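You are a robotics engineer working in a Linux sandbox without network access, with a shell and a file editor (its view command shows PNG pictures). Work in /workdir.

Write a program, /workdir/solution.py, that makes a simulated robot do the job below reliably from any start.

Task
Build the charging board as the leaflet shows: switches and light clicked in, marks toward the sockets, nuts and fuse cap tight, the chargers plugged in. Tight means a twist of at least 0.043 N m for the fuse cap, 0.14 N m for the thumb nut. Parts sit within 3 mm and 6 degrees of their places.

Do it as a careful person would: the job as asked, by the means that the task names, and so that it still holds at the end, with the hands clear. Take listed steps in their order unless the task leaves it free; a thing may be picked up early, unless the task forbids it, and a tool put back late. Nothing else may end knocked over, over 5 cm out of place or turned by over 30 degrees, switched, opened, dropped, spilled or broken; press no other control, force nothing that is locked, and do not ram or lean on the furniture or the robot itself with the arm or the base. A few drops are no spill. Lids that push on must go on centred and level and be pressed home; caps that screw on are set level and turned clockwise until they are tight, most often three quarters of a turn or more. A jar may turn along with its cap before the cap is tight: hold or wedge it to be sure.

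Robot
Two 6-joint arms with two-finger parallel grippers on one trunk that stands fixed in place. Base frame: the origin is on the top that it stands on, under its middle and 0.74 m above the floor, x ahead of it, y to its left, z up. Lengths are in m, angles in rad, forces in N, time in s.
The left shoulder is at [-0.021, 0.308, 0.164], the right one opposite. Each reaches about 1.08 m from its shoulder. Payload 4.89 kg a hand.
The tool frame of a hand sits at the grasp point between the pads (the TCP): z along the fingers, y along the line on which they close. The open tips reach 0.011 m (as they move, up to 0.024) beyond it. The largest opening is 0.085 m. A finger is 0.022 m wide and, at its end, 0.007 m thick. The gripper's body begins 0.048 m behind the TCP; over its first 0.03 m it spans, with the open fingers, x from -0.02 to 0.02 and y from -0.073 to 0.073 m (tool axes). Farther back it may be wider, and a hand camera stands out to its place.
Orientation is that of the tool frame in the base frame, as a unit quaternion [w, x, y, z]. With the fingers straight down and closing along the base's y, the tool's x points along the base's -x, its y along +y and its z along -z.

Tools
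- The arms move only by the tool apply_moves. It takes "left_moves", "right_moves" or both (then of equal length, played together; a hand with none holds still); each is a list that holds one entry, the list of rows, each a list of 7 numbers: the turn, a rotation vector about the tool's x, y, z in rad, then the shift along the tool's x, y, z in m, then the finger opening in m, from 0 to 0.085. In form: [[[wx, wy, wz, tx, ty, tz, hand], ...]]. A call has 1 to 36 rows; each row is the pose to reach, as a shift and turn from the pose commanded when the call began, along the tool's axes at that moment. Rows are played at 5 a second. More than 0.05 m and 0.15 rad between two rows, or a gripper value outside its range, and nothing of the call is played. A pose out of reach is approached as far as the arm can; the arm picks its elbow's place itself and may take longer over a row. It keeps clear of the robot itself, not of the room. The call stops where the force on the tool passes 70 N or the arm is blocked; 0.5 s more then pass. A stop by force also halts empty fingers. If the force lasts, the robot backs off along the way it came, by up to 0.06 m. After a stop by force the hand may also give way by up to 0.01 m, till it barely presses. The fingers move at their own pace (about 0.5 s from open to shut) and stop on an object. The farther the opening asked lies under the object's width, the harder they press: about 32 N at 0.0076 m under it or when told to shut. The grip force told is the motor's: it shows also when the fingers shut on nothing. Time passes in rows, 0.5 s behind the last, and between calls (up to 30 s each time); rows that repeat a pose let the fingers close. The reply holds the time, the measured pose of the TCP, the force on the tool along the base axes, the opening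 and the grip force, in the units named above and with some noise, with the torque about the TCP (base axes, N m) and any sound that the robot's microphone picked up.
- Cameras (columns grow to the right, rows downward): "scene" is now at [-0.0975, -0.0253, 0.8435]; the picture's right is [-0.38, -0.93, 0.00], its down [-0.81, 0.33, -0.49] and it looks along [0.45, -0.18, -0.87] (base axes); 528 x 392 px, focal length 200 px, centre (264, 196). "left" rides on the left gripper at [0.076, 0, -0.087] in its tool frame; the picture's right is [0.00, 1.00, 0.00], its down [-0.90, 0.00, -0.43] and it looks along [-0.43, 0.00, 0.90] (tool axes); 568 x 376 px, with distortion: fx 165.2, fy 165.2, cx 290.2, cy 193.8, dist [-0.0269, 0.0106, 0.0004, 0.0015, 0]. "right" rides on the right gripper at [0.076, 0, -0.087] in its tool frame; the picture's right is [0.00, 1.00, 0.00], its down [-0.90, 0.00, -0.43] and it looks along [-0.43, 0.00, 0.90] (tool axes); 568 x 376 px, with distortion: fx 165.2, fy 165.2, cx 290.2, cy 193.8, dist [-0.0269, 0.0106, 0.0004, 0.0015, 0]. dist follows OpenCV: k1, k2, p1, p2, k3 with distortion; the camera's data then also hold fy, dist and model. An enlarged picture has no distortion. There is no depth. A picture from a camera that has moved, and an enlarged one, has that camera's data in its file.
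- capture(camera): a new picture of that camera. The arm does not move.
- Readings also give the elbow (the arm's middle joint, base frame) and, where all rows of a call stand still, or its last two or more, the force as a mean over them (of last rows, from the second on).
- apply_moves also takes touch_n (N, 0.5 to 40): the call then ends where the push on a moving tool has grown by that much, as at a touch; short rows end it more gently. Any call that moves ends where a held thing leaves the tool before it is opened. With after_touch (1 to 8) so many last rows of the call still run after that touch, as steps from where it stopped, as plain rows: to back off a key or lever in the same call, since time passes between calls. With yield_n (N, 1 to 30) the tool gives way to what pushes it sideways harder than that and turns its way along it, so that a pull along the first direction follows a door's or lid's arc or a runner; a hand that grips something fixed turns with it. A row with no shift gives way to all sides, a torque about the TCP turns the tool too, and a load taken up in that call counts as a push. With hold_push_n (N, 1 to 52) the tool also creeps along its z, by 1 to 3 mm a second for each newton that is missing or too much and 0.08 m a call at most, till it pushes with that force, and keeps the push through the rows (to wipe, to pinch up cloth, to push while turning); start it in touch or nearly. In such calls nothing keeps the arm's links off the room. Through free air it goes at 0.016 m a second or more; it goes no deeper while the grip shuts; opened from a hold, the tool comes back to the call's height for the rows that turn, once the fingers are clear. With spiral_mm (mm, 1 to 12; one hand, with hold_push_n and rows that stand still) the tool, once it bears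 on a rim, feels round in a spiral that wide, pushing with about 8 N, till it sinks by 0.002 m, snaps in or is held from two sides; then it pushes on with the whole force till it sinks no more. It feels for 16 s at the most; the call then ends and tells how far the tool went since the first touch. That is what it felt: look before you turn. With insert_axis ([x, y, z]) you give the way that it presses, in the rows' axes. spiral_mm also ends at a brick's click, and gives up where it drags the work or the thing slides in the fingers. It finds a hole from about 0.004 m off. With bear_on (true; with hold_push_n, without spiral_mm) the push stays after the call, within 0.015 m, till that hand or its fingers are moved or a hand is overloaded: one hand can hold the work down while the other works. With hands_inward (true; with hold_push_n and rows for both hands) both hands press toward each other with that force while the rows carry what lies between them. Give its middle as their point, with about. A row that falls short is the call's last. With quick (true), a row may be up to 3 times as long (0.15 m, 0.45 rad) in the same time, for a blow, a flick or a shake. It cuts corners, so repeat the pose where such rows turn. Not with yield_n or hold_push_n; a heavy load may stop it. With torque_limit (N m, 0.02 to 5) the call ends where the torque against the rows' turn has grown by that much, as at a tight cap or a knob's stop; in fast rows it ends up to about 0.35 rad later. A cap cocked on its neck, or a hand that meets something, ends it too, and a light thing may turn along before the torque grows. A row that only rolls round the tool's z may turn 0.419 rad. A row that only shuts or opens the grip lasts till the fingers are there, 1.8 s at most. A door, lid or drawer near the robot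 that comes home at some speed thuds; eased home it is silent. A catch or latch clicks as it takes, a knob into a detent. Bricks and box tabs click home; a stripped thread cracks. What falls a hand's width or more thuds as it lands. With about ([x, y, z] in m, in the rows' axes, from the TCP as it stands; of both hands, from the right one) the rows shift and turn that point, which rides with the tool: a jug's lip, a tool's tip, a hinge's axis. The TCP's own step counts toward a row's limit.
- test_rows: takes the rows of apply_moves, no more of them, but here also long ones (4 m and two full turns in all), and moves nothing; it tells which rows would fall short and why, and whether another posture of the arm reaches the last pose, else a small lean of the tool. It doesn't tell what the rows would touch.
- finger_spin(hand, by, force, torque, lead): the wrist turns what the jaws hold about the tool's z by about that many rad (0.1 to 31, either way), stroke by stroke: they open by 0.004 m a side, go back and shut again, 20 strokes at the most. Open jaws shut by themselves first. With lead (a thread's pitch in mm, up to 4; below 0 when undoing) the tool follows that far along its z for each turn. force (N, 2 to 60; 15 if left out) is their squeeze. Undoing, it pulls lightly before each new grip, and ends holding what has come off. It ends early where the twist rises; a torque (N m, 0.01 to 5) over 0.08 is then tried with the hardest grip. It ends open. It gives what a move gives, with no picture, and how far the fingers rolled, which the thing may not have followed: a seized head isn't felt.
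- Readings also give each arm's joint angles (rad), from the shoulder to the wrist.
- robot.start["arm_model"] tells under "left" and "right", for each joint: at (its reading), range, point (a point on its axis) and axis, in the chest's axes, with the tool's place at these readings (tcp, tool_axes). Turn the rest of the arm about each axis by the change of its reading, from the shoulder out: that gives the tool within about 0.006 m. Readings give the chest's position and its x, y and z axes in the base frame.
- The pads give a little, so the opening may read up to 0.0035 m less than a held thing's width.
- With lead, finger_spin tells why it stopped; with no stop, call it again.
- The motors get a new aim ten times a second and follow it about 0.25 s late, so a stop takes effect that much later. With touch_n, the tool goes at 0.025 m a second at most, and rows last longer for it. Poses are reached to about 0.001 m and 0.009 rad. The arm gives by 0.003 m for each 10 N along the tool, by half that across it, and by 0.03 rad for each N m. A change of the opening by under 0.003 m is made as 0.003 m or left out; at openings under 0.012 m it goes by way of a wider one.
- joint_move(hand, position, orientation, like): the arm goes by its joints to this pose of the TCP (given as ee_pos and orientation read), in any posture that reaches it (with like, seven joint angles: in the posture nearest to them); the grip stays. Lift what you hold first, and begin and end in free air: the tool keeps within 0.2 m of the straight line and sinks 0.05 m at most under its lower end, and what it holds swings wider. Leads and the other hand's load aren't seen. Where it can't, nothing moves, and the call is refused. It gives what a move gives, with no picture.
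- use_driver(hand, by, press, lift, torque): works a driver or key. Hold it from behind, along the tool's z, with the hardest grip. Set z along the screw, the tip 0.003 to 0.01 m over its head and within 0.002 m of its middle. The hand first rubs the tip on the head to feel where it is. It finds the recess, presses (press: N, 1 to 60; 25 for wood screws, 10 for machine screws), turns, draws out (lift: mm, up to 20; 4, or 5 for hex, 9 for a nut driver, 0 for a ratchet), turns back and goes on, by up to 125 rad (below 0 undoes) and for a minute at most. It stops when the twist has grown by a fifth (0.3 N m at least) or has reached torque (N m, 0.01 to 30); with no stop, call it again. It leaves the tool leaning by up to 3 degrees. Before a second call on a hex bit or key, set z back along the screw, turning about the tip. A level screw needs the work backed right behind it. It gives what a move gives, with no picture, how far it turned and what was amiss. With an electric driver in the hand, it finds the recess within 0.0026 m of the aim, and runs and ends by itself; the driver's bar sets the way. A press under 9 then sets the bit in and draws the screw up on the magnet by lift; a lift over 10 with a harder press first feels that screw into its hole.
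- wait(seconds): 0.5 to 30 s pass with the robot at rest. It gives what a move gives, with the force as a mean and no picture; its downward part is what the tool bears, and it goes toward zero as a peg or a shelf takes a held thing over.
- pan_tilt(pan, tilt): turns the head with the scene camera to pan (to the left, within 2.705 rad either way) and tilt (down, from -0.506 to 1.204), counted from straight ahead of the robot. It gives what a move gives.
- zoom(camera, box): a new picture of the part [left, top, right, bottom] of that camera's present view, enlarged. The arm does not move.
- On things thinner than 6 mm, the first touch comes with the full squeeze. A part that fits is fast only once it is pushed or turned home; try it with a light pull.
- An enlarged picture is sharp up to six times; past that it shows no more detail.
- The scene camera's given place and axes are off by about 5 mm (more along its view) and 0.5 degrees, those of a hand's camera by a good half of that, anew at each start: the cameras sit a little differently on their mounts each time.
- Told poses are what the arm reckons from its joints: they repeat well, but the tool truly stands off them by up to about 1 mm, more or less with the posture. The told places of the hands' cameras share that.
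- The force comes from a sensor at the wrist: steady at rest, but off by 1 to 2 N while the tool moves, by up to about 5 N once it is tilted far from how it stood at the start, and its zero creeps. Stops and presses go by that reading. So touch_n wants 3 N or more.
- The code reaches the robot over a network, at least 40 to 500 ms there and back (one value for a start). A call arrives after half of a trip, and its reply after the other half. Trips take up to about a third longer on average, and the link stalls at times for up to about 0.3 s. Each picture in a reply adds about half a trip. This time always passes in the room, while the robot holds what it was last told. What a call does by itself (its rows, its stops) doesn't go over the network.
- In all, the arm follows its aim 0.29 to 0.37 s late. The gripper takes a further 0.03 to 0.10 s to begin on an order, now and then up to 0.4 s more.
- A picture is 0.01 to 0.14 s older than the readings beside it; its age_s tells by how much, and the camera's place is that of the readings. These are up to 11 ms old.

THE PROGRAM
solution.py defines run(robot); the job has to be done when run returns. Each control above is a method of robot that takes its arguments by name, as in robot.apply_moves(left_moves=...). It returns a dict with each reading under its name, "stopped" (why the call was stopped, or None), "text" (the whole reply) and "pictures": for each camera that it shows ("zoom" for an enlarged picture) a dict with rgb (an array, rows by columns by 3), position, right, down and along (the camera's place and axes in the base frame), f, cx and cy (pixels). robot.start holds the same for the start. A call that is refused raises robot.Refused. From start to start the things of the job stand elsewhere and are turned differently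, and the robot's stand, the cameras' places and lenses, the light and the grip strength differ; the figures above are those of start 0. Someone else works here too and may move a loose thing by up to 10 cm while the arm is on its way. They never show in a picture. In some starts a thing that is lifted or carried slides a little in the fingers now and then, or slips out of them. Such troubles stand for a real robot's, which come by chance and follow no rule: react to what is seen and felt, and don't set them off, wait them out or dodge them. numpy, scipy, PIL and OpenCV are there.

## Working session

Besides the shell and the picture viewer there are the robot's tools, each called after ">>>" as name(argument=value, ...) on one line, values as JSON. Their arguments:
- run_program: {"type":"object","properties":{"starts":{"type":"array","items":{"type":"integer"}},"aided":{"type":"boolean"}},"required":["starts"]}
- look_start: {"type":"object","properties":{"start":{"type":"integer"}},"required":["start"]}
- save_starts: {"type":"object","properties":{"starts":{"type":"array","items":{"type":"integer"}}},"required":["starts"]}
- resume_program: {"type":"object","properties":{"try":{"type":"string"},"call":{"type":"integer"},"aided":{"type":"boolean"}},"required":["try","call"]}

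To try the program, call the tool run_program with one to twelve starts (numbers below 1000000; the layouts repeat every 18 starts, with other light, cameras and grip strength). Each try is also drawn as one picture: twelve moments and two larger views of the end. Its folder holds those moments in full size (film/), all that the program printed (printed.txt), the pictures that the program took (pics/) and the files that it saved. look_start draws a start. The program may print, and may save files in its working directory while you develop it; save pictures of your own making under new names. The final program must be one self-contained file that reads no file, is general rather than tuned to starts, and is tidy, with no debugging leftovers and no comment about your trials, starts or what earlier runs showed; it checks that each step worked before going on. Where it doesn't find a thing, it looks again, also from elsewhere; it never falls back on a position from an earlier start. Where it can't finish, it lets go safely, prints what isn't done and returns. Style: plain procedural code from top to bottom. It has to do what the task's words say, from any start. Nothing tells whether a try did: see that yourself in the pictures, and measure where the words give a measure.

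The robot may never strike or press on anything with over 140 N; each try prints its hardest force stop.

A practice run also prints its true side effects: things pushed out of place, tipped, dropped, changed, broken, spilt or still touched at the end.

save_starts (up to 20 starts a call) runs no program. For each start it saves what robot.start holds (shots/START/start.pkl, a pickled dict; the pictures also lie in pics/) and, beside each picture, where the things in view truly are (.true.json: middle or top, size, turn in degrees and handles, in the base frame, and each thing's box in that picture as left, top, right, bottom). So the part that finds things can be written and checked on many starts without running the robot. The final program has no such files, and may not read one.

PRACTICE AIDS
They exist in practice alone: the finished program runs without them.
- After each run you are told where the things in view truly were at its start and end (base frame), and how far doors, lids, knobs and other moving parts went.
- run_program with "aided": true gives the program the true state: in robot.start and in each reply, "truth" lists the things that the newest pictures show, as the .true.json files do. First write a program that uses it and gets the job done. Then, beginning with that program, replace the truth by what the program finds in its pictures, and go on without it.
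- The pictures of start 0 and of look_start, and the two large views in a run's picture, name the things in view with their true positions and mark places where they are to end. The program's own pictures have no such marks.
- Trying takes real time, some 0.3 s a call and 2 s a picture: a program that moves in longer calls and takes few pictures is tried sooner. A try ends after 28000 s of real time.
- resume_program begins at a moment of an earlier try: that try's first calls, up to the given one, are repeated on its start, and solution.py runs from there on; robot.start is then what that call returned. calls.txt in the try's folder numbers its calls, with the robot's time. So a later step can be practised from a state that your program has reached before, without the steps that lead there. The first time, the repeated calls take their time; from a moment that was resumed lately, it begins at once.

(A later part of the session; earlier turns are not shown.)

```bash
cd /workdir && cat src/60_survey.py src/65_looking.py src/70_planning.py
```

```text
# ---------------------------------------------------------------- the table, seen from above

def find_table(picture):
    """Note the outline of the grey top that the robot stands on, and the wall where there is one."""
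    ground = np.stack(np.meshgrid(np.arange(-0.8, 1.4, 0.005), np.arange(-1.3, 1.3, 0.005), 0.0), axis=-1)[:, :, 0]
    pixels = project(picture, ground)
    seen = pixels_at(picture["robot"], pixels) > 8.9
    colours = pixels_at(cv2.GaussianBlur(picture["rgb"].astype(np.float32), (0, 0), 1.2), pixels)
    near = seen & (np.linalg.norm(ground, axis=2) < 0.25)
    light, warmth, green = np.moveaxis(tones(colours, np.median(colours[near], axis=0)), -1, 0)
    even = cv2.morphologyEx(light, cv2.MORPH_GRADIENT, np.ones((5, 5))) < 0.15
    grey = even & seen & (np.abs(warmth) < 0.05) & (np.abs(green) < 0.04) & (np.abs(light) < 0.6)
    grey = cv2.morphologyEx(grey.astype(np.uint8), cv2.MORPH_OPEN, np.ones((7, 7)))
    _, patches, sizes, _ = cv2.connectedComponentsWithStats(grey)
    top = ground[(grey > 0) & (sizes[patches, cv2.CC_STAT_AREA] > 400)]
    wall = ground[even & seen & (green > 0.09) & (np.linalg.norm(ground, axis=2) < 1.4)]
    if len(wall) > 2000:
        angles, distances = np.radians(np.arange(0, 360, 0.5)), np.arange(0, 1.5, 0.004)
        wrong = [np.searchsorted(np.sort(wall[::5] @ n), distances) - np.searchsorted(np.sort(top[::5] @ n), distances)
                 for n in np.stack([np.cos(angles), np.sin(angles), 0 * angles], axis=1)]
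        i, j = np.unravel_index(cv2.GaussianBlur(np.array(wrong, float), (0, 0), 2).argmin(), np.shape(wrong))
        state["room"] = [(spin(EZ, angles[i]) @ shift(distances[j] + 0.5, 0, 0), np.array([0.5, 3, 3]), 0.0)]
        top = top[top @ turn(EZ * angles[i])[:, 0] < distances[j]]
    middle, size, angle = cv2.minAreaRect(top[:, :2].astype(np.float32))
    state["table"] = (shift(*middle, 0) @ spin(EZ, np.radians(angle)), np.array(size) / 2)


def inside_table(points):
    """How far each point lies inside that part of the table which the arms reach."""
    frame, half = state["table"]
    return np.minimum(np.min(half - np.abs(carry(inverse(frame), points)[..., :2]), axis=-1),
                      0.95 - np.hypot(points[..., 0] - FOOT[0], np.abs(points[..., 1]) + FOOT[1]))


def table_spots(step, margin):
    """Points all over the table."""
    spots = np.stack(np.meshgrid(np.arange(-0.3, 1.1, step), np.arange(-1.2, 1.2, step), 0.0), axis=-1).reshape(-1, 3)
    return spots[inside_table(spots) > margin]


def clear_view(eye):
    """Move the arms to where they hide least of the table from the scene camera."""
    spots = table_spots(0.04, 0.02)
    ways = (spots - eye) / np.linalg.norm(spots - eye, axis=1, keepdims=True)
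    worth = np.exp(-np.sum((spots - spots.mean(0)) ** 2, axis=1) / 0.3)
    for hand in HANDS:
        choices = perches(hand)
        balls = link_balls(whole_arm(hand, choices)) - (*eye, 0)
        hidden = np.sum(balls[..., :3] ** 2, axis=2)[..., None] - (balls[..., :3] @ ways.T) ** 2 < (balls[..., 3:] + 0.01) ** 2
        costs = hidden.any(1) @ worth + 0.15 * effort(choices, posture(hand)) ** 2
        any(perch(hand, choices[k]) for k in np.argsort(costs)[:5])


def overview(times=3):
    """The whole table in one fine picture, pieced together from enlarged views of the scene camera."""
    middle = table_spots(0.05, 0).mean(0) - state["eye"]["scene"]
    call("pan_tilt", pan=float(np.arctan2(middle[1], middle[0])), tilt=1.2)
    clear_view(state["eye"]["scene"])
    raw = call("capture", camera="scene")["pictures"]["scene"]
    wide = prepare("scene", raw)
    find_table(wide)
    size = np.array(raw["rgb"].shape[1::-1])
    spots = table_spots(0.02, 0)
    pixels = np.clip(project(wide, np.vstack([spots, spots + 0.05 * EZ])), 0, size)
    coarse = cv2.resize(raw["rgb"], None, fx=times, fy=times, interpolation=cv2.INTER_CUBIC).astype(np.float32)
    fine, tile = coarse.copy(), size // times
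    for top in np.arange(pixels[:, 1].min(), pixels[:, 1].max(), tile[1] - 2):
        band = pixels[(pixels[:, 1] >= top) & (pixels[:, 1] <= top + tile[1]), 0]
        for left in np.arange(band.min(), band.max(), tile[0] - 2):
            corner = np.minimum((left, top), size - tile).astype(int)
            part = call("zoom", camera="scene", box=[*corner.tolist(), *(corner + tile).tolist()])["pictures"]["zoom"]
            scale = times * raw["f"] / part["f"]
            warp = np.array([[scale, 0, times * raw["cx"] - scale * part["cx"]], [0, scale, times * raw["cy"] - scale * part["cy"]]])
            warp[:, 2] += (scale - 1) / 2
            patch_ = cv2.warpAffine(np.dstack([part["rgb"], np.ones(part["rgb"].shape[:2])]).astype(np.float32), warp, tuple(size * times))
            covered = patch_[..., 3] > 0.999
            fine[covered] = patch_[covered, :3] * np.median((coarse[covered] + 1) / (patch_[covered, :3] + 1), axis=0)
    return prepare("scene", dict(raw, rgb=fine, f=times * raw["f"], cx=times * raw["cx"], cy=times * raw["cy"]))


def update_from(picture):
    """Bring the list of things up to date with a wide picture."""
    for thing in list(state["things"]):
        if "on" not in thing and "grip" not in thing and thing["kind"] not in ("leaflet", "fuse"):
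            trial = dict(thing)
            fit([picture], [(trial, flat())], 0.003, all_but(thing))
            if in_view(picture, thing) > 0.5 and support(picture, trial, all_but(thing)) < 0.5:
                forget(thing)
    for kind in LARGE:
        picture.pop("tones", None)
        discover(picture, [kind], 3)
    picture.pop("tones", None)
    discover(picture, [kind for kind in COUNTS if kind not in LARGE + ("fuse",)], 14)
    for stand in of_kind("stand")[:not of_kind("fuse")]:
        state["things"].append({"kind": "fuse", "T": raised(stand["T"], 0.004), "on": stand})


def survey():
    """Look over the whole table with the scene camera."""
    state["overview"] = overview()
    update_from(state["overview"])
    state["cruise"] = CRUISE if of_kind("leaflet") else 0.3


def begin(robot):
    state.update(robot=robot, reply={}, tool={}, eye={}, mount={}, things=[], held={}, room=[], cruise=0.3, adjusted=[], busy=None,
                 barred={hand: [] for hand in HANDS})
    note_reply(robot.start)
    for camera, raw in robot.start["pictures"].items():
        state["mount"][camera] = np.eye(4)
        state["eye"][camera] = raw["position"] if camera == "scene" else inverse(tool(camera)) @ told_view(raw)
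    state["opening"] = {hand: gap(hand) for hand in HANDS}
    find_table(prepare("scene", robot.start["pictures"]["scene"]))


# ---------------------------------------------------------------- looking closely

DOWN = spin(EY, PI)


def board():
    """The top piece of the board: the cover once it is on, the base till then."""
    return ([cover for cover in of_kind("cover") if "on" in cover] + of_kind("base"))[0]


def viewpoints(hand, point, distance, leans):
    """Tool poses that point at a place from this distance, and their postures."""
    turns = np.arange(12) * PI / 6
    tools = np.array([pose(point) @ spin(EZ, a) @ spin(EY, lean) @ DOWN @ spin(EZ, b) @ shift(0, 0, -distance)
                      for lean in leans for a in turns for b in (turns[::3] if lean else [0])])
    gaps = transit_slack(hand, postures(hand, tools), hand_balls(WIDEST), None, boxes_of(state["things"]), stump(other(hand)))
    return tools[gaps > 0.002], postures(hand, tools[gaps > 0.002])


def reconcile(pictures, top):
    """Shift the board, and the camera on its mount, till the pictures agree on where the board is."""
    camera, terms, offsets = pictures[0]["camera"], [np.diag([0.01, 0.01, 0.3, 0.3, 0.3])], [np.zeros(5)]
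    for picture in pictures:
        T = view(picture)
        ray = middle_of(top) - T[:3, 3]
        terms.append(np.hstack([np.eye(2), np.outer(ray[:2] / ray[2], T[2, :3]) - T[:2, :3]]))
        offsets.append((scan(picture, top, flat(0.04, 0.03), 0.003, []) - top["T"])[:2, 3])
    change = np.linalg.lstsq(np.vstack(terms), np.concatenate(offsets), rcond=None)[0]
    place(top, shift(*change[:2], 0) @ top["T"])
    state["mount"][camera] = state["mount"][camera] @ pose(change[2:])
    for error in (0.012, 0.008, 0.004):
        fit(pictures, [(top, flat())], error, state["things"], mount=0.003)


def adjust_camera(hand):
    """Find how a hand's camera truly sits on its mount, from several views of the board."""
    top, pictures, taken = board(), [], []
    for x, lean in ((-0.12, 0.0), (0.12, 0.45), (0.0, 0.45), (-0.12, 0.45)):
        tools, stances = viewpoints(hand, carry(top["T"], (x, 0, 0.02)), 0.16, (lean, 0.6))
        if len(tools):
            novelty = [min([apart(T, before)[1] for before in taken] + [1.6]) for T in tools]
            taken.append(tools[np.argmin(effort(stances, posture(hand)) - 3 * np.array(novelty) - 3 * (-tools[:, 2, 2] > 0.85))])
            travel(hand, taken[-1])
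            pictures.append(take(hand, outline(top, 0.02)))
    if len(pictures) < 2:
        raise RuntimeError(f"the {hand} hand cannot look at the board")
    before = top["T"]
    reconcile(pictures, top)
    if min(support(picture, top, state["things"]) for picture in pictures) < 0.7:
        place(top, before)
        state["mount"][hand] = np.eye(4)
        raise RuntimeError("the views of the board do not agree")
    state["adjusted"].append(hand)
    if len(state["adjusted"]) == 1:
        adjust_scene(top["T"] @ inverse(before))


def adjust_scene(change):
    """Set the scene camera right, and all that it showed, now that the base has been shifted to its true place."""
    picture, base = state["overview"], board()
    state["mount"]["scene"] = inverse(picture["told"]) @ change @ view(picture)
    rest = [thing for thing in all_but(base) if "on" not in thing]
    for thing in rest:
        place(thing, change @ thing["T"])
    fit([picture], [(base, flat(0, 0))] + [(thing, flat()) for thing in rest if thing["kind"] != "leaflet"], 0.003, state["things"], mount=0.003)


def inspect(hand, thing):
    """Look at a loose thing from where the hand is, and note how it truly lies; tells whether it is there."""
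    picture = take(hand, outline(thing, 0.04))
    others = [o for o in all_but(thing) if o.get("on") is not thing]
    for neighbour in others:
        if "on" not in neighbour and neighbour["kind"] != "leaflet" and in_view(picture, neighbour) > 0.4:
            trial = dict(neighbour)
            fit([picture], [(trial, flat(0.003, 0.03))], 0.003, all_but(neighbour))
            if support(picture, trial, all_but(neighbour)) > 0.75:
                place(neighbour, trial["T"])
    pixel = project(picture, middle_of(thing))
    guesses = [guess for top in tops_at(picture, pixel) for guess in guesses_for(thing["kind"], top)]
    found = identify(picture, pixel, guesses + [dict(thing, odds=1)], 0.02, others)
    if found:
        place(thing, found["T"])
    return bool(found)


# ---------------------------------------------------------------- choosing grips
# A move tells the hand, the grip (the thing's pose in the tool frame), the width pinched, the opening before that,
# the tool's pose for picking, and the pose (relative to the carrier, if any) in which the thing is to end.

# What the fingers pinch to shift a thing (mm): its widths along x and y, and from where to where along its z.
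BODY = {"socket": (50, 50, 1, 18), "main switch": (34, 38, 1, 29), "small switch": (22, 38, 1, 29),
        "pilot light": (13.7, 13.7, 1, 31), "thumb nut": (21.6, 21.6, 6, 16), "fuse": (5.5, 5.5, 0, 25),
        "fuse cap": (23.6, 23.6, 1, 17), "white charger": (42, 44, 4, 30), "black charger": (42, 44, 4, 30)}
# What they pinch to fit it: the widths along x and y, and the heights that the finger tips may have.
HEAD = {"socket": (44.1, 44.1, (20.5,)), "main switch": (34, 38, (21,)), "small switch": (22, 38, (21,)),
        "pilot light": (0, 13.7, (27,)), "cover": (0, 11, (9,)), "thumb nut": (0, 21.6, (10.5,)), "fuse": (0, 5.5, (19,)),
        "fuse cap": (0, 23.6, (7,)), "white charger": (42, 44, (12, 18)), "black charger": (42, 44, (12, 18))}
FINGER_ROOM = 0.002


def grip_on(across, toward, tip, width):
    """The grip whose fingers close along across, point toward, and end at tip, all in the thing's frame."""
    return inverse(pose(tip - toward * tip_reach(width), np.column_stack([np.cross(across, toward), across, toward])))


def same_poses(kind, T):
    """The poses in which a thing cannot be told from how it is; a round one that lies gets a level y axis."""
    if kind not in ROUND:
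        return [T]
    if abs(T[2, 2]) > 0.7:
        return [T @ spin(EZ, k * PI / 6) for k in range(12)]
    return [T @ spin(EZ, np.arctan2(T[2, 1], T[2, 0]))]


def hand_room(hand, tools, opening, boxes):
    """The slack of the hand at each of these poses, and on its way straight down to them."""
    tools, gaps = np.array(tools), np.ones(len(tools))
    for height in (0, 0.04, 0.09):
        left = gaps > 0
        stances = postures(hand, raised(tools[left], height))
        gaps[left] = np.minimum(gaps[left], slack(hand, stances, hand_balls(opening), boxes, stump(other(hand)), FINGER_ROOM))
    return gaps


def discomfort(gaps):
    """What it costs to have only so much slack."""
    return 1000 * np.maximum(0.003 - gaps, 0)


def picks(thing, hand, grip, width, T):
    """The ways in which a hand can take a thing with this grip."""
    tools = np.array([start @ inverse(grip) for start in T])
    boxes = boxes_of(state["things"] if "real" not in thing else all_but(thing["real"]))
    for play_, penalty in ((0.016, 0), (0.009, 2)):
        gaps = hand_room(hand, tools, width + play_, boxes)
        if gaps.max() > 0:
            return [{"hand": hand, "grip": grip, "width": width, "opening": width + play_, "pick": pick,
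                     "cost": penalty + discomfort(room) + 0.7 * effort(posture(hand), stance) + 3 * (hand != state["busy"])}
                    for pick, stance, room in zip(tools, postures(hand, tools), gaps) if room > 0]
    return []


def seatings(kind, carrier, seat):
    """The hands, grips and seats with which such a thing can be fitted from above."""
    *widths, tips = HEAD[kind]
    seats = np.array(same_poses(kind, seat))
    results = []
    for hand in HANDS:
        for across, width in zip((EX, EY, -EX, -EY), MM * np.array(widths * 2)):
            for tip in tips if width and (kind not in ROUND or across[1] > 0) else ():
                grip = grip_on(across, -EZ, tip * MM * EZ, width)
                tools = carrier["T"] @ seats @ inverse(grip)
                gaps = hand_room(hand, tools, width + 0.007, boxes_of([o for o in state["things"] if o["kind"] != kind or "on" in o]))
                if gaps.max() > 0:
                    results.append((hand, grip, width, seats[gaps > 0], postures(hand, tools[gaps > 0]), discomfort(gaps[gaps > 0])))
                    break
    return results


def final_move(thing, carrier, ways):
    """The best move that takes a thing from where it stands to its seat, or None."""
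    moves = []
    for hand, grip, width, seats, stances, costs in ways if thing["T"][2, 2] > 0.95 else ():
        for move in picks(thing, hand, grip, width, same_poses(thing["kind"], thing["T"])):
            total = costs + effort(stances, postures(hand, move["pick"])) + 0.5 * np.abs(stances[:, 5]) + 8 * stances[:, 1]
            moves.append(dict(move, final=True, carrier=carrier, target=seats[total.argmin()], cost=move["cost"] + total.min()))
    return min(moves, key=lambda move: move["cost"], default=None)


def pinch_point(kind, across, toward, ups):
    """Where the finger tips best end on a thing that rests with each of ups upward, and the share of it that they cover."""
    wide_x, wide_y, low, high = np.array(BODY[kind]) * MM
    side, half = np.cross(across, EZ), 0.0 if kind in ROUND else (wide_y if across[0] else wide_x) / 2 - 0.002
    face = grid(np.linspace(-half, half, 9), np.linspace(low, high, 15)).reshape(-1, 2) @ [side, EZ]
    tips = grid(np.arange(-0.025, 0.0251, MM), np.arange(low - 0.01, high + 0.01, MM)).reshape(-1, 2) @ [side, EZ]
    edge = np.cross(across, toward)
    for up in ups:
        floor = (MODELS[kind]["points"][0] @ up).min()
        tips = tips[tips @ up - 0.011 * abs(edge @ up) > floor + FINGER_ROOM + 0.0006]
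    if not len(tips):
        return None, 0.0
    offsets = face - tips[:, None]
    covered = (np.abs(offsets @ edge) < 0.0105) & (offsets @ toward < -0.0005) & (offsets @ toward > -0.026)
    merit = covered.mean(1) - 5 * np.linalg.norm(covered @ face / np.maximum(covered.sum(1), 1)[:, None] - face.mean(0), axis=1)
    return tips[merit.argmax()], covered[merit.argmax()].mean()


def resting_places(thing, rest):
    """Free places where a thing can be set down, turned as rest is: the carrier, if any, and the poses relative to it."""
    kind, real = thing["kind"], thing.get("real", thing)
    turned = np.array([spin(EZ, k * PI / 8) @ rest for k in range(16)])
    if kind in CHARGERS and rest[2, 2] > 0.9:
        pins = np.vstack(MODELS[kind]["points"][2:]) @ turned[:, 1, :3].T
        turned[:, 1, 3] = -(pins.max(0) + pins.min(0)) / 2
        carrier, spots = of_kind("rack")[0], np.array([(x, 0, RACK_TOP) for x in np.arange(-0.1, 0.101, 0.02)])
        world, needed = carry(carrier["T"], spots), 0.008
    else:
        turned = np.array([rested(kind, T) for T in turned])
        carrier, spots, needed = None, table_spots(0.04, 0.07), 0.025
        world = spots
    balls = np.column_stack([world + 0.015 * EZ, np.full(len(world), MODELS[kind]["radius"] * 0.85)])
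    free = box_gaps(balls[:, None], boxes_of(all_but(real, carrier)) + MAST) > needed
    return carrier, np.array([pose(spot_) @ T for spot_ in spots[free] for T in turned]).reshape(-1, 4, 4)


def shifting_moves(thing, goal, upright):
    """Moves that set a thing down elsewhere, if so asked only upright, the best first."""
    kind, starts = thing["kind"], same_poses(thing["kind"], thing["T"])
    up, real = starts[0][2, :3], thing.get("real", thing)
    moves = []
    for across, width in zip((EX, EY, -EX, -EY), MM * np.array(BODY[kind][:2] * 2)):
        if abs(across @ up) > 0.3 or (len(starts) > 1 and across[1] <= 0):
            continue
        for then in (EZ,) if upright else (EZ, np.cross(across, EZ), np.cross(EZ, across)):
            if then @ up < -0.5:
                continue
            rest = pose(rotation=np.array([np.cross(across, then), across, then]))
            carrier, targets = resting_places(thing, rest)
            frame = carrier["T"] if carrier else np.eye(4)
            middle = -(up + then) / np.linalg.norm(up + then)
            for lean in (0, 0.5, -0.5, 0.8, -0.8) if then @ up > 0.5 else (0, 0.13, -0.13, 0.26, -0.26):
                toward = turn(across * lean) @ middle
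                toward -= across * (across @ toward)
                tip, cover = pinch_point(kind, across, toward, (up, then))
                if cover < 0.15 or not len(targets):
                    continue
                grip = grip_on(across, toward, tip, width)
                for hand in HANDS:
                    for move in sorted(picks(thing, hand, grip, width, starts), key=lambda move: move["cost"])[:1]:
                        tools = frame @ targets @ inverse(grip)
                        stances = postures(hand, tools)
                        to_foot = np.hypot(tools[:, 0, 3] - FOOT[0], np.abs(tools[:, 1, 3]) + FOOT[1])
                        costs = (move["cost"] + effort(stances, postures(hand, move["pick"])) + 2 * abs(lean) - 2 * cover
                                 + 5 * np.linalg.norm(tools[:, :2, 3] - goal[:2, 3], axis=1) + 60 * np.maximum(0.26 - to_foot, 0))
                        order = np.argsort(costs)
                        order = order[arm(hand, stances[order])[2]]
                        order = order[np.unique(np.geomspace(10, len(order) + 9, 150).astype(int) - 10)] if len(order) else order
                        gaps = hand_room(hand, tools[order], width + 0.012, boxes_of(all_but(real)))
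                        moves += [dict(move, final=False, carrier=carrier, target=targets[k], cost=costs[k] + discomfort(room))
                                  for k, room in zip(order, gaps) if room > 0]
    return sorted(moves, key=lambda move: move["cost"])


def end_pose(move):
    return move["carrier"]["T"] @ move["target"] if move["carrier"] else move["target"]


def plan(thing, carrier, seat):
    """The first move of the shortest way to bring a thing to its seat on the carrier, or None."""
    def search(thing_, stops):
        if not stops:
            return final_move(thing_, carrier, ways)
        moves = shifting_moves(thing_, carrier["T"] @ seat, stops == 1)
        for k in np.unique(np.geomspace(1, len(moves), 30 if stops == 1 else 6).astype(int) - 1) if moves else ():
            if search({"kind": thing["kind"], "T": end_pose(moves[k]), "real": thing}, stops - 1):
                return moves[k]
        return None

    ways = seatings(thing["kind"], carrier, seat)
    for stops in range(3 if thing["kind"] in BODY else 1) if ways else ():
        move = search(thing, stops)
        if move:
            return move
    return None
```

```bash
cd /workdir && cat src/75_handling.py dev/debug.py dev/e3.py dev/e6.py dev/off.py dev/ed.py tmp/t3.py tmp/lg.sh; nproc; free -g
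```

```text
# ---------------------------------------------------------------- taking and setting down

def look_at(thing, move):
    """Bring a hand over a thing, for this move if there is one, and see how the thing lies; gives the hand."""
    if move:
        hand, goal = move["hand"], raised(move["pick"], 0.03)
    else:
        views = [(effort(stance, posture(hand)) + 5 * T[2, 2], hand, T) for hand in HANDS
                 for T, stance in zip(*viewpoints(hand, middle_of(thing), 0.13, (0, 0.5)))]
        if not views:
            raise RuntimeError(f"no hand gets near the {thing['kind']}")
        _, hand, goal = min(views, key=lambda choice: choice[0])
    if hand not in state["adjusted"]:
        adjust_camera(hand)
    state["opening"][hand] = max(move["opening"], 0.045) if move else WIDEST
    travel(hand, goal)
    if not inspect(hand, thing):
        forget(thing)
        raise RuntimeError(f"the {thing['kind']} is not where it was seen")
    return hand


def take_up(thing, carrier, seat):
    """Grip a thing on its way to its seat; gives the move that it was gripped for."""
    move = plan(thing, carrier, seat)
    for _ in range(4):
        hand = look_at(thing, move)
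        move = plan(thing, carrier, seat)
        if not move:
            raise RuntimeError(f"no grip is free on the {thing['kind']}")
        distance, angle = apart(tool(hand), raised(move["pick"], tool(hand)[2, 3] - move["pick"][2, 3]))
        if move["hand"] == hand and distance < 0.02 and angle < 0.3 and accepted(hand, line(tool(hand), move["pick"])):
            break
    else:
        raise RuntimeError(f"the {thing['kind']} looks different from each side")
    state["opening"][hand] = move["opening"]
    if lower(hand, move["pick"]) > 0.003:
        raise RuntimeError(f"something is in the way at the {thing['kind']}")
    set_fingers(hand, move["width"] - 0.008)
    if not -0.005 < gap(hand) - move["width"] < 0.002:
        raise RuntimeError(f"the fingers missed the {thing['kind']}")
    grip = move["grip"].copy()
    grip[::2, 3] = (inverse(tool(hand)) @ move["pick"] @ grip)[::2, 3]
    thing.pop("on", None)
    thing.update(grip=grip, T=tool(hand) @ grip)
    state["held"][hand] = thing
    return move


def let_go(hand, play_=0.01):
    """Open the fingers a little."""
    thing = state["held"].pop(hand, None)
    if thing:
        del thing["grip"]
    set_fingers(hand, gap(hand) + play_)


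def in_hand(hand, slide, swing):
    """The freedom of a held thing, which may have slid and swung between the pads."""
    return np.diag([max(slide, 0.002), 0.001, slide, 0.003, swing, 0.005]) @ np.kron(np.eye(2), tool(hand)[:3, :3].T)


def sight(hand, move):
    """Look at the held thing and at what it goes onto, and note how both truly lie."""
    thing, carrier = state["held"][hand], move["carrier"]
    picture = take(hand, np.vstack([outline(thing, 0.015), outline(dict(thing, T=end_pose(move)), 0.035)]))
    others = all_but(thing)
    fit([picture], [(thing, in_hand(hand, 0.0001, 0.004))], 0.002, others)
    if carrier:
        fit([picture], [(carrier, flat())], 0.004, state["things"])
    return picture


def aim(hand, move):
    """The tool's pose with which the held thing is where it is to end."""
    return end_pose(move) @ inverse(state["held"][hand]["grip"])


def set_down(move):
    """Carry the held thing to its resting place and leave it there."""
    hand = move["hand"]
    travel(hand, aim(hand, move))
    sight(hand, move)
    if lower(hand, raised(aim(hand, move), -0.002), 3.0) > 0.006:
        raise RuntimeError("the resting place is taken")
    thing = state["held"][hand]
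    let_go(hand, 0.012)
    place(thing, end_pose(move))


# ---------------------------------------------------------------- dev hooks
import pickle, time, copy, traceback
np.set_printoptions(precision=4, suppress=True, linewidth=170)
DEV = {"n": 0, "t0": time.time(), "truth": {}}
_call = call
def call(control, **arguments):
    t = time.time()
    r = _call(control, **arguments)
    short = {k: (len(v[0]) if k.endswith("_moves") else v) for k, v in arguments.items()}
    extra = ""
    for h in HANDS:
        if (h + "_moves" in arguments or arguments.get("hand") == h) and control != "test_rows":
            extra = f"p={np.array(r[h+'_ee_pos'])} F={r[h+'_contact_force']} M={r[h+'_moment']} o={r[h+'_opening']} g={r[h+'_gripper_force']}"
    known = ("time_s", "left_", "right_", "chest", "head")
    words = " | ".join(l for l in r["text"].splitlines() if l.strip() and not l.startswith(known) and "joints allow a turn" not in l)
    DEV["n"] += 1
    with open("log.txt", "a") as f:
        f.write(f"[{DEV['n']}] t={r['time_s']} real={time.time()-DEV['t0']:.0f} {control} {short} {extra} {'STOP '+str(r['stopped']) if r['stopped'] else ''} {words[:700] if control not in ('zoom','capture') else ''}\n")
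    if r.get("truth"):
        DEV["truth_now"] = r["truth"]
    return r
def note(*a):
    with open("log.txt", "a") as f:
        print("   ", *a, file=f)
def dump(name, **what):
    st = {k: v for k, v in state.items() if k not in ("robot", "reply", "overview")}
    st["reply"] = {k: v for k, v in state["reply"].items() if k != "pictures"}
    def slim(p):
        return dict(p, root=None, rgb=cv2.imencode(".png", np.clip(p["rgb"], 0, 255).round().astype(np.uint8))[1], robot=cv2.imencode(".png", (p["robot"] * 5000).astype(np.uint16))[1], tones=None, grain=None)
    what = {k: slim(v) if isinstance(v, dict) and "rgb" in v else v for k, v in what.items()}
    pickle.dump(dict(what, state=st, truth=DEV.get("truth_now")), open(name + ".pkl", "wb"))

def rel(T, to=None):
    L = T if to is None else inverse(to) @ T
    return f"{(L[:3,3]*1e3).round(2)} rot {np.degrees(turn_vector(L)).round(2)}"
def draw(p, things=None):
    im = np.clip(p["rgb"], 0, 255).astype(np.uint8).copy()
    im = cv2.resize(im, None, fx=1.5, fy=1.5, interpolation=cv2.INTER_CUBIC)
    for t in (state["things"] if things is None else things):
        P, _, st = visible_edges(p, t, state["things"], most=1500)
        for (u, v), s in zip(project(p, carry(t["T"], P)), st):
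            cv2.circle(im, (int(round((u + .5) * 1.5 - .5)), int(round((v + .5) * 1.5 - .5))), 0, (0, 255, 0) if np.linalg.norm(s) > 1.5 else (255, 0, 255), -1)
    return im
def show(name, p=None):
    t = time.process_time()
    cv2.imwrite(f"{DEV['n']:04d}_{name}.jpg", draw(DEV["picture"] if p is None else p)[..., ::-1])
_take = take
def take(hand, points):
    DEV["picture"] = _take(hand, points)
    return DEV["picture"]
_inspect = inspect
def inspect(hand, thing):
    before = thing["T"]; st = copy.deepcopy(state["things"])
    ok = _inspect(hand, thing)
    note("inspect", thing["kind"], ok, "at", middle_of(thing), "up", thing["T"][2, :3].round(1), "moved", rel(thing["T"], before), "sup %.2f" % support(DEV["picture"], thing, state["things"]))
    show("inspect"); dump(f"{DEV['n']:04d}_inspect", picture=DEV["picture"], before=st, index=[t is thing for t in state["things"]].index(True))
    return ok
_sight = sight
def sight(hand, move):
    thing = state["held"][hand]; g = thing["grip"]; c = move["carrier"] and move["carrier"]["T"]; st = copy.deepcopy(state["things"])
    try:
        return _sight(hand, move)
    finally:
        note("sight", thing["kind"], "in hand", rel(thing["grip"] @ inverse(g), None), "sup %.2f" % support(DEV["picture"], thing, state["things"]),
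             "" if c is None else "carrier moved " + rel(move["carrier"]["T"], c) + " sup %.2f" % support(DEV["picture"], move["carrier"], state["things"]))
        show("sight"); dump(f"{DEV['n']:04d}_sight", picture=DEV["picture"], before=st, move=move)
_plan = plan
def plan(thing, carrier, seat):
    t = time.process_time(); m = _plan(thing, carrier, seat)
    note("plan", thing["kind"], middle_of(thing), "%.1fs" % (time.process_time() - t), m and (m["hand"], "FINAL" if m["final"] else end_pose(m)[:3, 3].round(3).tolist(), "tilt %.0f" % np.degrees(np.arccos(-m["pick"][2, 2].clip(-1, 1))), "up then %.0f" % end_pose(m)[2, 2], "w %.0f o %.0f cost %.1f" % (m["width"] * 1e3, m["opening"] * 1e3, m["cost"])))
    return m
_adjust = adjust_camera
def adjust_camera(hand):
    _adjust(hand)
    note("mount", hand, rel(state["mount"][hand]), "scene", rel(state["mount"]["scene"]), "base", rel(of_kind("base")[0]["T"]))
    show("adjust")
_survey = survey
def survey():
    _survey()
    note("survey missing", {k: COUNTS[k] - len(of_kind(k)) for k in COUNTS if len(of_kind(k)) < COUNTS[k]})
    show("survey", state["overview"]); dump(f"{DEV['n']:04d}_survey", picture=state["overview"])
def checkpoint(name):
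    st = {k: v for k, v in state.items() if k not in ("robot", "reply")}
    st["overview"] = None if state["adjusted"] else st["overview"]; note("")
    st["reply"] = {k: v for k, v in state["reply"].items() if k != "pictures"}
    pickle.dump(dict(state=st, n=DEV["n"], pictures=state["robot"].start["pictures"]), open(f"cp_{name}.pkl", "wb")); note("CHECKPOINT", name, "call", DEV["n"])
def resume(robot, f):
    d = pickle.load(open(f, "rb")); state.update(d["state"]); state["robot"] = robot; DEV["n"] = d["n"]
    robot.start["pictures"] = d["pictures"]
_fit = fit
def fit(pictures, loose, error, others, mount=0.0):
    if mount and len(pictures) > 1:
        dump(f"{DEV['n']:04d}_bundle", **{f"p{i}": p for i, p in enumerate(pictures)})
    _fit(pictures, loose, error, others, mount)
import os
def measure(hand, thing, name):
    p = take(hand, outline(thing, 0.03))
    fit([p], [(board(), flat())], 0.002, all_but(thing)) if thing["kind"] != "cover" else None
    fit([p], [(thing, np.diag([0.0003, 0.0003, 0.01, 0.01, 0.01, 0.01]))], 0.004, state["things"])
    base = of_kind("base")[0]
    note(name, thing["kind"], rel(thing["T"], base["T"]), "sup %.2f" % support(p, thing, state["things"]), "base", rel(base["T"]))
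    show(name); dump(f"{DEV['n']:04d}_{name}", picture=p)
def off(move):
    thing = state["held"][move["hand"]]
    note("off", rel(thing["T"], end_pose(move))); return (thing["T"] - end_pose(move))[2, 3]
def trial(kind, x, y, z, entry, force):
    base = of_kind("base")[0]
    seat = shift(x * MM, y * MM, z * MM); entry *= MM
    if not [t for t in of_kind(kind) if "on" not in t or kind == "fuse"]:
        survey()
    thing = min([t for t in of_kind(kind) if "on" not in t or kind == "fuse"], key=lambda t: np.linalg.norm(t["T"][:3, 3] - base["T"][:3, 3]))
    while True:
        move = take_up(thing, base, seat)
        sight(move["hand"], dict(move, carrier=None, target=thing["T"]))
        if move["final"]: break
        set_down(move)
    hand = move["hand"]
    travel(hand, raised(aim(hand, move), entry + 0.01)); sight(hand, move)
    lower(hand, raised(aim(hand, move), entry + 0.004)); sight(hand, move)
    checkpoint(f"{DEV['n']}_over"); pickle.dump(move, open(f"move_{DEV['n']}.pkl", "wb"))
    lower(hand, raised(aim(hand, move), -0.003), 4)
    if off(move) > entry - 0.002 and kind not in ("thumb nut", "fuse cap"):
        play(hand, [tool(hand)] * 5, hold_push_n=force, spiral_mm=3); off(move)
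    play(hand, [tool(hand)] * 10, hold_push_n=force); off(move)
    if kind in ("thumb nut", "fuse cap"):
        for i in range(4):
            r = call("finger_spin", hand=hand, by=6.3, force=20, torque=0.2 if kind == "thumb nut" else 0.065, lead=1.0); off(move)
            if "twist" in r["text"] or r["stopped"]: break
    where = thing["T"]
    let_go(hand); place(thing, raised(end_pose(move), (where - end_pose(move))[2, 3])); thing["on"] = base
    play(hand, line(tool(hand), raised(tool(hand), 0.05)))
    set_fingers(hand, 0.06)
    measure(hand, thing, "done")
STEPS = [("socket", x, 33, 18, 18, 8) for x in COLUMNS] + [("main switch", -112, -37, 18, 18, 25)] + [("small switch", x, -37, 18, 18, 25) for x in COLUMNS]
STEPS += [("pilot light", -157, -45, 12, 24, 25), ("cover", 0, 0, 36, 18, 8), ("thumb nut", -159, 4, 42, 12, 4), ("thumb nut", 159, -4, 42, 12, 4), ("fuse", -115, 33, 33, 16, 5), ("fuse cap", -115, 33, 43, 8, 4)]
STEPS += [(k, x, 33, 48, 22, 30) for k, x in zip(("white charger", "black charger", "black charger", "white charger"), COLUMNS)]
ORDERS = [(5, 9, 6), (0, 15, 1, 16), (10, 11, 13, 14)]
def run(robot):
    begin(robot); survey()
    b = of_kind("base")[0]["T"]
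    which = 2 if b[1, 3] > 0 else 1 if any(np.linalg.norm(t["T"][:2, 3] - (0.204, -0.427)) < 0.03 for t in of_kind("socket")) else 0
    for i in ORDERS[which]:
        checkpoint(str(i))
        try:
            trial(*STEPS[i])
        except (RuntimeError, robot.Refused) as e:
            note("TROUBLE", e, traceback.format_exc()[-600:])
            for hand in list(state["held"]):
                thing = state["held"][hand]; let_go(hand); forget(thing)
def run(robot):
    begin(robot)
    dump("overview", picture=overview())
# offline helpers: exec the sources
import glob,pickle,sys,time,json,types
for _f in sorted(glob.glob('/workdir/src/*.py')): exec(compile(open(_f).read(),_f,'exec'))
np.set_printoptions(precision=4, suppress=True, linewidth=170)
def start(i):
    r=types.SimpleNamespace(start=pickle.load(open(f'/workdir/shots/{i}/start.pkl','rb'))); begin(r); return r
def sv(f,im): cv2.imwrite(f,np.clip(im,0,255).astype(np.uint8)[...,::-1])
def tiles(ims,n):
    H=max(i.shape[0] for i in ims); W=max(i.shape[1] for i in ims)
    ims=[np.pad(np.clip(i,0,255).astype(np.uint8),((0,H-i.shape[0]),(0,W-i.shape[1]),(0,0))) for i in ims]
    ims=ims+[0*ims[0]]*(-len(ims)%n)
    return np.vstack([np.hstack(ims[i:i+n]) for i in range(0,len(ims),n)])
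def restore(f):
    d=pickle.load(open(f,'rb')); state.clear(); state.update(d['state'])
    for k,v in d.items():
        if isinstance(v,dict) and 'rgb' in v:
            v['rgb']=cv2.imdecode(v['rgb'],-1); v['robot']=cv2.imdecode(v['robot'],-1).astype(np.float32)/5000
            v['root']=cv2.GaussianBlur(np.sqrt(v['rgb'].astype(np.float32)),(0,0),0.9); v.pop('tones',None); v.pop('grain',None)
    return d
def draw(p,things=None,scale=1,label=True):
    im=cv2.resize(np.clip(p['rgb'],0,255).astype(np.uint8),None,fx=scale,fy=scale,interpolation=cv2.INTER_CUBIC)
    for t in (state['things'] if things is None else things):
        P,Tn,st=visible_edges(p,t,state["things"],most=1500)
        if not len(P): continue
        for (u,v),s in zip(project(p,carry(t['T'],P)),st):
            cv2.circle(im,(int(round((u+.5)*scale-.5)),int(round((v+.5)*scale-.5))),0,(0,255,0) if np.linalg.norm(s)>1.5 else (255,0,255),-1)
        if label:
            u,v=project(p,middle_of(t))*scale
            cv2.putText(im,t['kind'][:7],(int(u)-15,int(v)+int(32*scale)),0,0.4,(255,255,0))
    return im
NAMES={'charging board base':'base','socket module':'socket','board cover':'cover','phone charger':'charger'}
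def true_things(i):
    seen={}
    for f in glob.glob(f'/workdir/shots/{i%18}/pics/*.true.json'):
        for t in json.load(open(f))['things']: seen[(t['name'],tuple(t['centre']))]=t
    return list(seen.values())
def sub(f,a,b):
    f='/workdir/src/'+f if not f.startswith(('/','dev','tmp')) else f
    s=open(f).read(); assert s.count(a)==1,(f,a,s.count(a)); open(f,'w').write(s.replace(a,b))
def cut(f,a,b,new):
    """replace from marker a up to (not including) marker b"""
    f='/workdir/src/'+f if not f.startswith(('/','dev','tmp')) else f
    s=open(f).read(); assert s.count(a)==1,(f,a,s.count(a)); i=s.index(a); j=len(s) if b is None else s.index(b,i+1); open(f,'w').write(s[:i]+new+s[j:])
exec(open('/workdir/dev/off.py').read())
ims=[]
_id=identify
def identify(picture,pixel,guesses,span,others):
    r=_id(picture,pixel,guesses,span,others)
    if r is None: rej.append(pixel)
    return r
for f in sys.argv[1:]:
    d=restore(f); p=d["picture"]; rej=[]; p["robot"]=robot_depth(p)
    if not isinstance(state['table'],tuple):
        raw=dict(rgb=cv2.resize(p['rgb'],None,fx=1/3,fy=1/3,interpolation=cv2.INTER_AREA),f=p['f']/3,cx=(p['centre'][0]+.5)/3,cy=(p['centre'][1]+.5)/3,position=p['told'][:3,3],right=p['told'][:3,0],down=p['told'][:3,1],along=p['told'][:3,2]); find_table(prepare('scene',raw))
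    t=time.time()
    for k in ('leaflet','cover','base','rack'):
        p.pop('tones',None); discover(p,[k],3)
    t1=time.time(); p.pop('tones',None)
    discover(p,[k for k in COUNTS if k not in LARGE+('fuse',)],12)
    print(f,'%.1f %.1f'%(t1-t,time.time()-t1),'rej',len(rej),'missing',{k:COUNTS[k]-len(of_kind(k)) for k in COUNTS if len(of_kind(k))<COUNTS[k] and k!='fuse'})
    tr=true_things(int(f.split('_start')[1].split('/')[0]))
    for t in state['things']:
        c=[x for x in tr if NAMES.get(x['name'],x['name']) in t['kind']]
        x=min(c,key=lambda x:np.linalg.norm(x['centre']-middle_of(t))) if c else None
        R=t['T'][:3,:3]; yaw=np.degrees(np.arctan2(R[1,0],R[0,0]) if abs(R[2,2])>.9 else np.arctan2(-R[1,2],-R[0,2]))
        odd=t['support']<0.8 or t['fill']<1.2 or (x is not None and (np.linalg.norm(middle_of(t)-x['centre'])>0.025 or abs(np.degrees(np.arccos(R[2,2]))-x['tilt'])>5 or (x['tilt']==0 and t['kind'] not in ROUND and abs((yaw-x['yaw']+180)%360-180)>5)))
        if odd or len(sys.argv)<3: print('  %-14s'%t['kind'],middle_of(t),'up',R[2].round().astype(int),'score %.1f fill %.2f seen %.2f sup %.2f'%(t['score']*1e4,t['fill'],t['seen'],t['support']), '' if x is None else 'err %s dyaw %.0f'%(((middle_of(t)-x['centre'])*1e3).round(),(yaw-x['yaw']+180)%360-180))
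    uv=np.vstack([project(p,outline(t)) for t in state['things'] if t['kind']!='leaflet']); lo=np.maximum(uv.min(0)-70,0).astype(int); hi=(uv.max(0)+70).astype(int)
    im=draw(p)
    for q in rej: cv2.circle(im,(int(q[0]),int(q[1])),6,(255,0,0),2)
    ims.append(im[lo[1]:hi[1],lo[0]:hi[0]][:640,:640])
sv('/workdir/tmp/a.png',tiles(ims,3) if len(ims)>1 else cv2.resize(ims[0],None,fx=2,fy=2))
#!/bin/bash
# compact log view: lg.sh run [from] [to]
grep -v -E "zoom|test_rows \{[^}]*\}   every|capture" /workdir/runs/$1/log.txt | sed -E "s/ real=[0-9]+//; s/apply_moves \{'(l|r)[a-z]+_moves': ([0-9]+)/\1\2/; s/'//g; s/ +/ /g; s/the commanded pose is now the measured one//g; s/STOP stopped in row ([0-9]+) \([a-z]+ hand\): the force on the tool changed by as much as was asked.*as the tool got/TOUCH row \1/; s/ M=\[[^]]*\]/${M:+&}/" | sed -n "/^\[${2:-1}\]/,/^\[${3:-99999}\]/p" | cut -c1-${W:-230}
2
               total        used        free      shared  buff/cache   available
Mem:               3           0           3           0           0           3
Swap:              0           0           0
```

```bash
cd /workdir && time python tmp/t3.py runs/010_start{0,5,7,8,9,11}/overview.pkl && cp tmp/a.png tmp/a1.png; (time python tmp/t3.py runs/017_start{19,20,21,22,24,28,30,31,32,33,34,35}/overview.pkl)
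```

```text
runs/010_start0/overview.pkl 1.6 28.6 rej 12 missing {'black charger': 1}
  rack           [ 0.6316 -0.5374  0.015 ] up [0 0 1] score 655.3 fill 3.53 seen 1.00 sup 0.79 
  black charger  [ 0.2378 -0.4857  0.021 ] up [1 0 0] score 7.6 fill 0.94 seen 1.00 sup 0.98 
runs/010_start5/overview.pkl 1.6 21.5 rej 5 missing {}
  leaflet        [ 0.6646 -0.0828  0.1311] up [0 0 1] score 10356.6 fill 2.81 seen 0.99 sup 0.78 
  black charger  [ 0.7234 -0.5949  0.021 ] up [1 0 0] score 3.4 fill 0.90 seen 1.00 sup 0.97 
  black charger  [ 0.5784 -0.7254  0.021 ] up [1 0 0] score 10.1 fill 1.28 seen 1.00 sup 0.77 
runs/010_start7/overview.pkl 1.7 24.5 rej 7 missing {}
  leaflet        [0.5805 0.0043 0.1311] up [0 0 1] score 10059.9 fill 2.99 seen 0.99 sup 0.79 
  black charger  [ 0.594  -0.5933  0.0359] up [0 0 1] score 6.9 fill 1.15 seen 1.00 sup 0.83 
runs/010_start8/overview.pkl 1.7 25.6 rej 3 missing {}
  fuse cap       [ 0.7084 -0.424   0.0095] up [ 0  0 -1] score 3.6 fill 3.06 seen 1.00 sup 1.00 err [-1.  9. -0.] dyaw 64
runs/010_start9/overview.pkl 2.1 54.5 rej 12 missing {'socket': 1, 'main switch': 1}
  leaflet        [0.6168 0.0378 0.1311] up [0 0 1] score 8242.3 fill 2.77 seen 0.99 sup 0.78 
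  fuse cap       [0.1716 0.299  0.0095] up [ 0  0 -1] score 2.3 fill 2.98 seen 1.00 sup 1.00 err [ 1. -1. -1.] dyaw -55
runs/010_start11/overview.pkl 3.2 37.6 rej 3 missing {}
  small switch   [-0.03    0.1162  0.011 ] up [1 0 0] score 7.3 fill 2.59 seen 1.00 sup 0.79 err [ 5. -4.  0.] dyaw 155
  fuse cap       [ 0.4255 -0.4822  0.0095] up [ 0  0 -1] score 2.8 fill 2.83 seen 1.00 sup 1.00 err [12. -5. -0.] dyaw -45
Still running in the background as job /tmp/bash_jobs.1000/e41bb6e774c9 (pid 4303).
real	3m28.037s
user	3m40.522s
sys	0m4.032s
```

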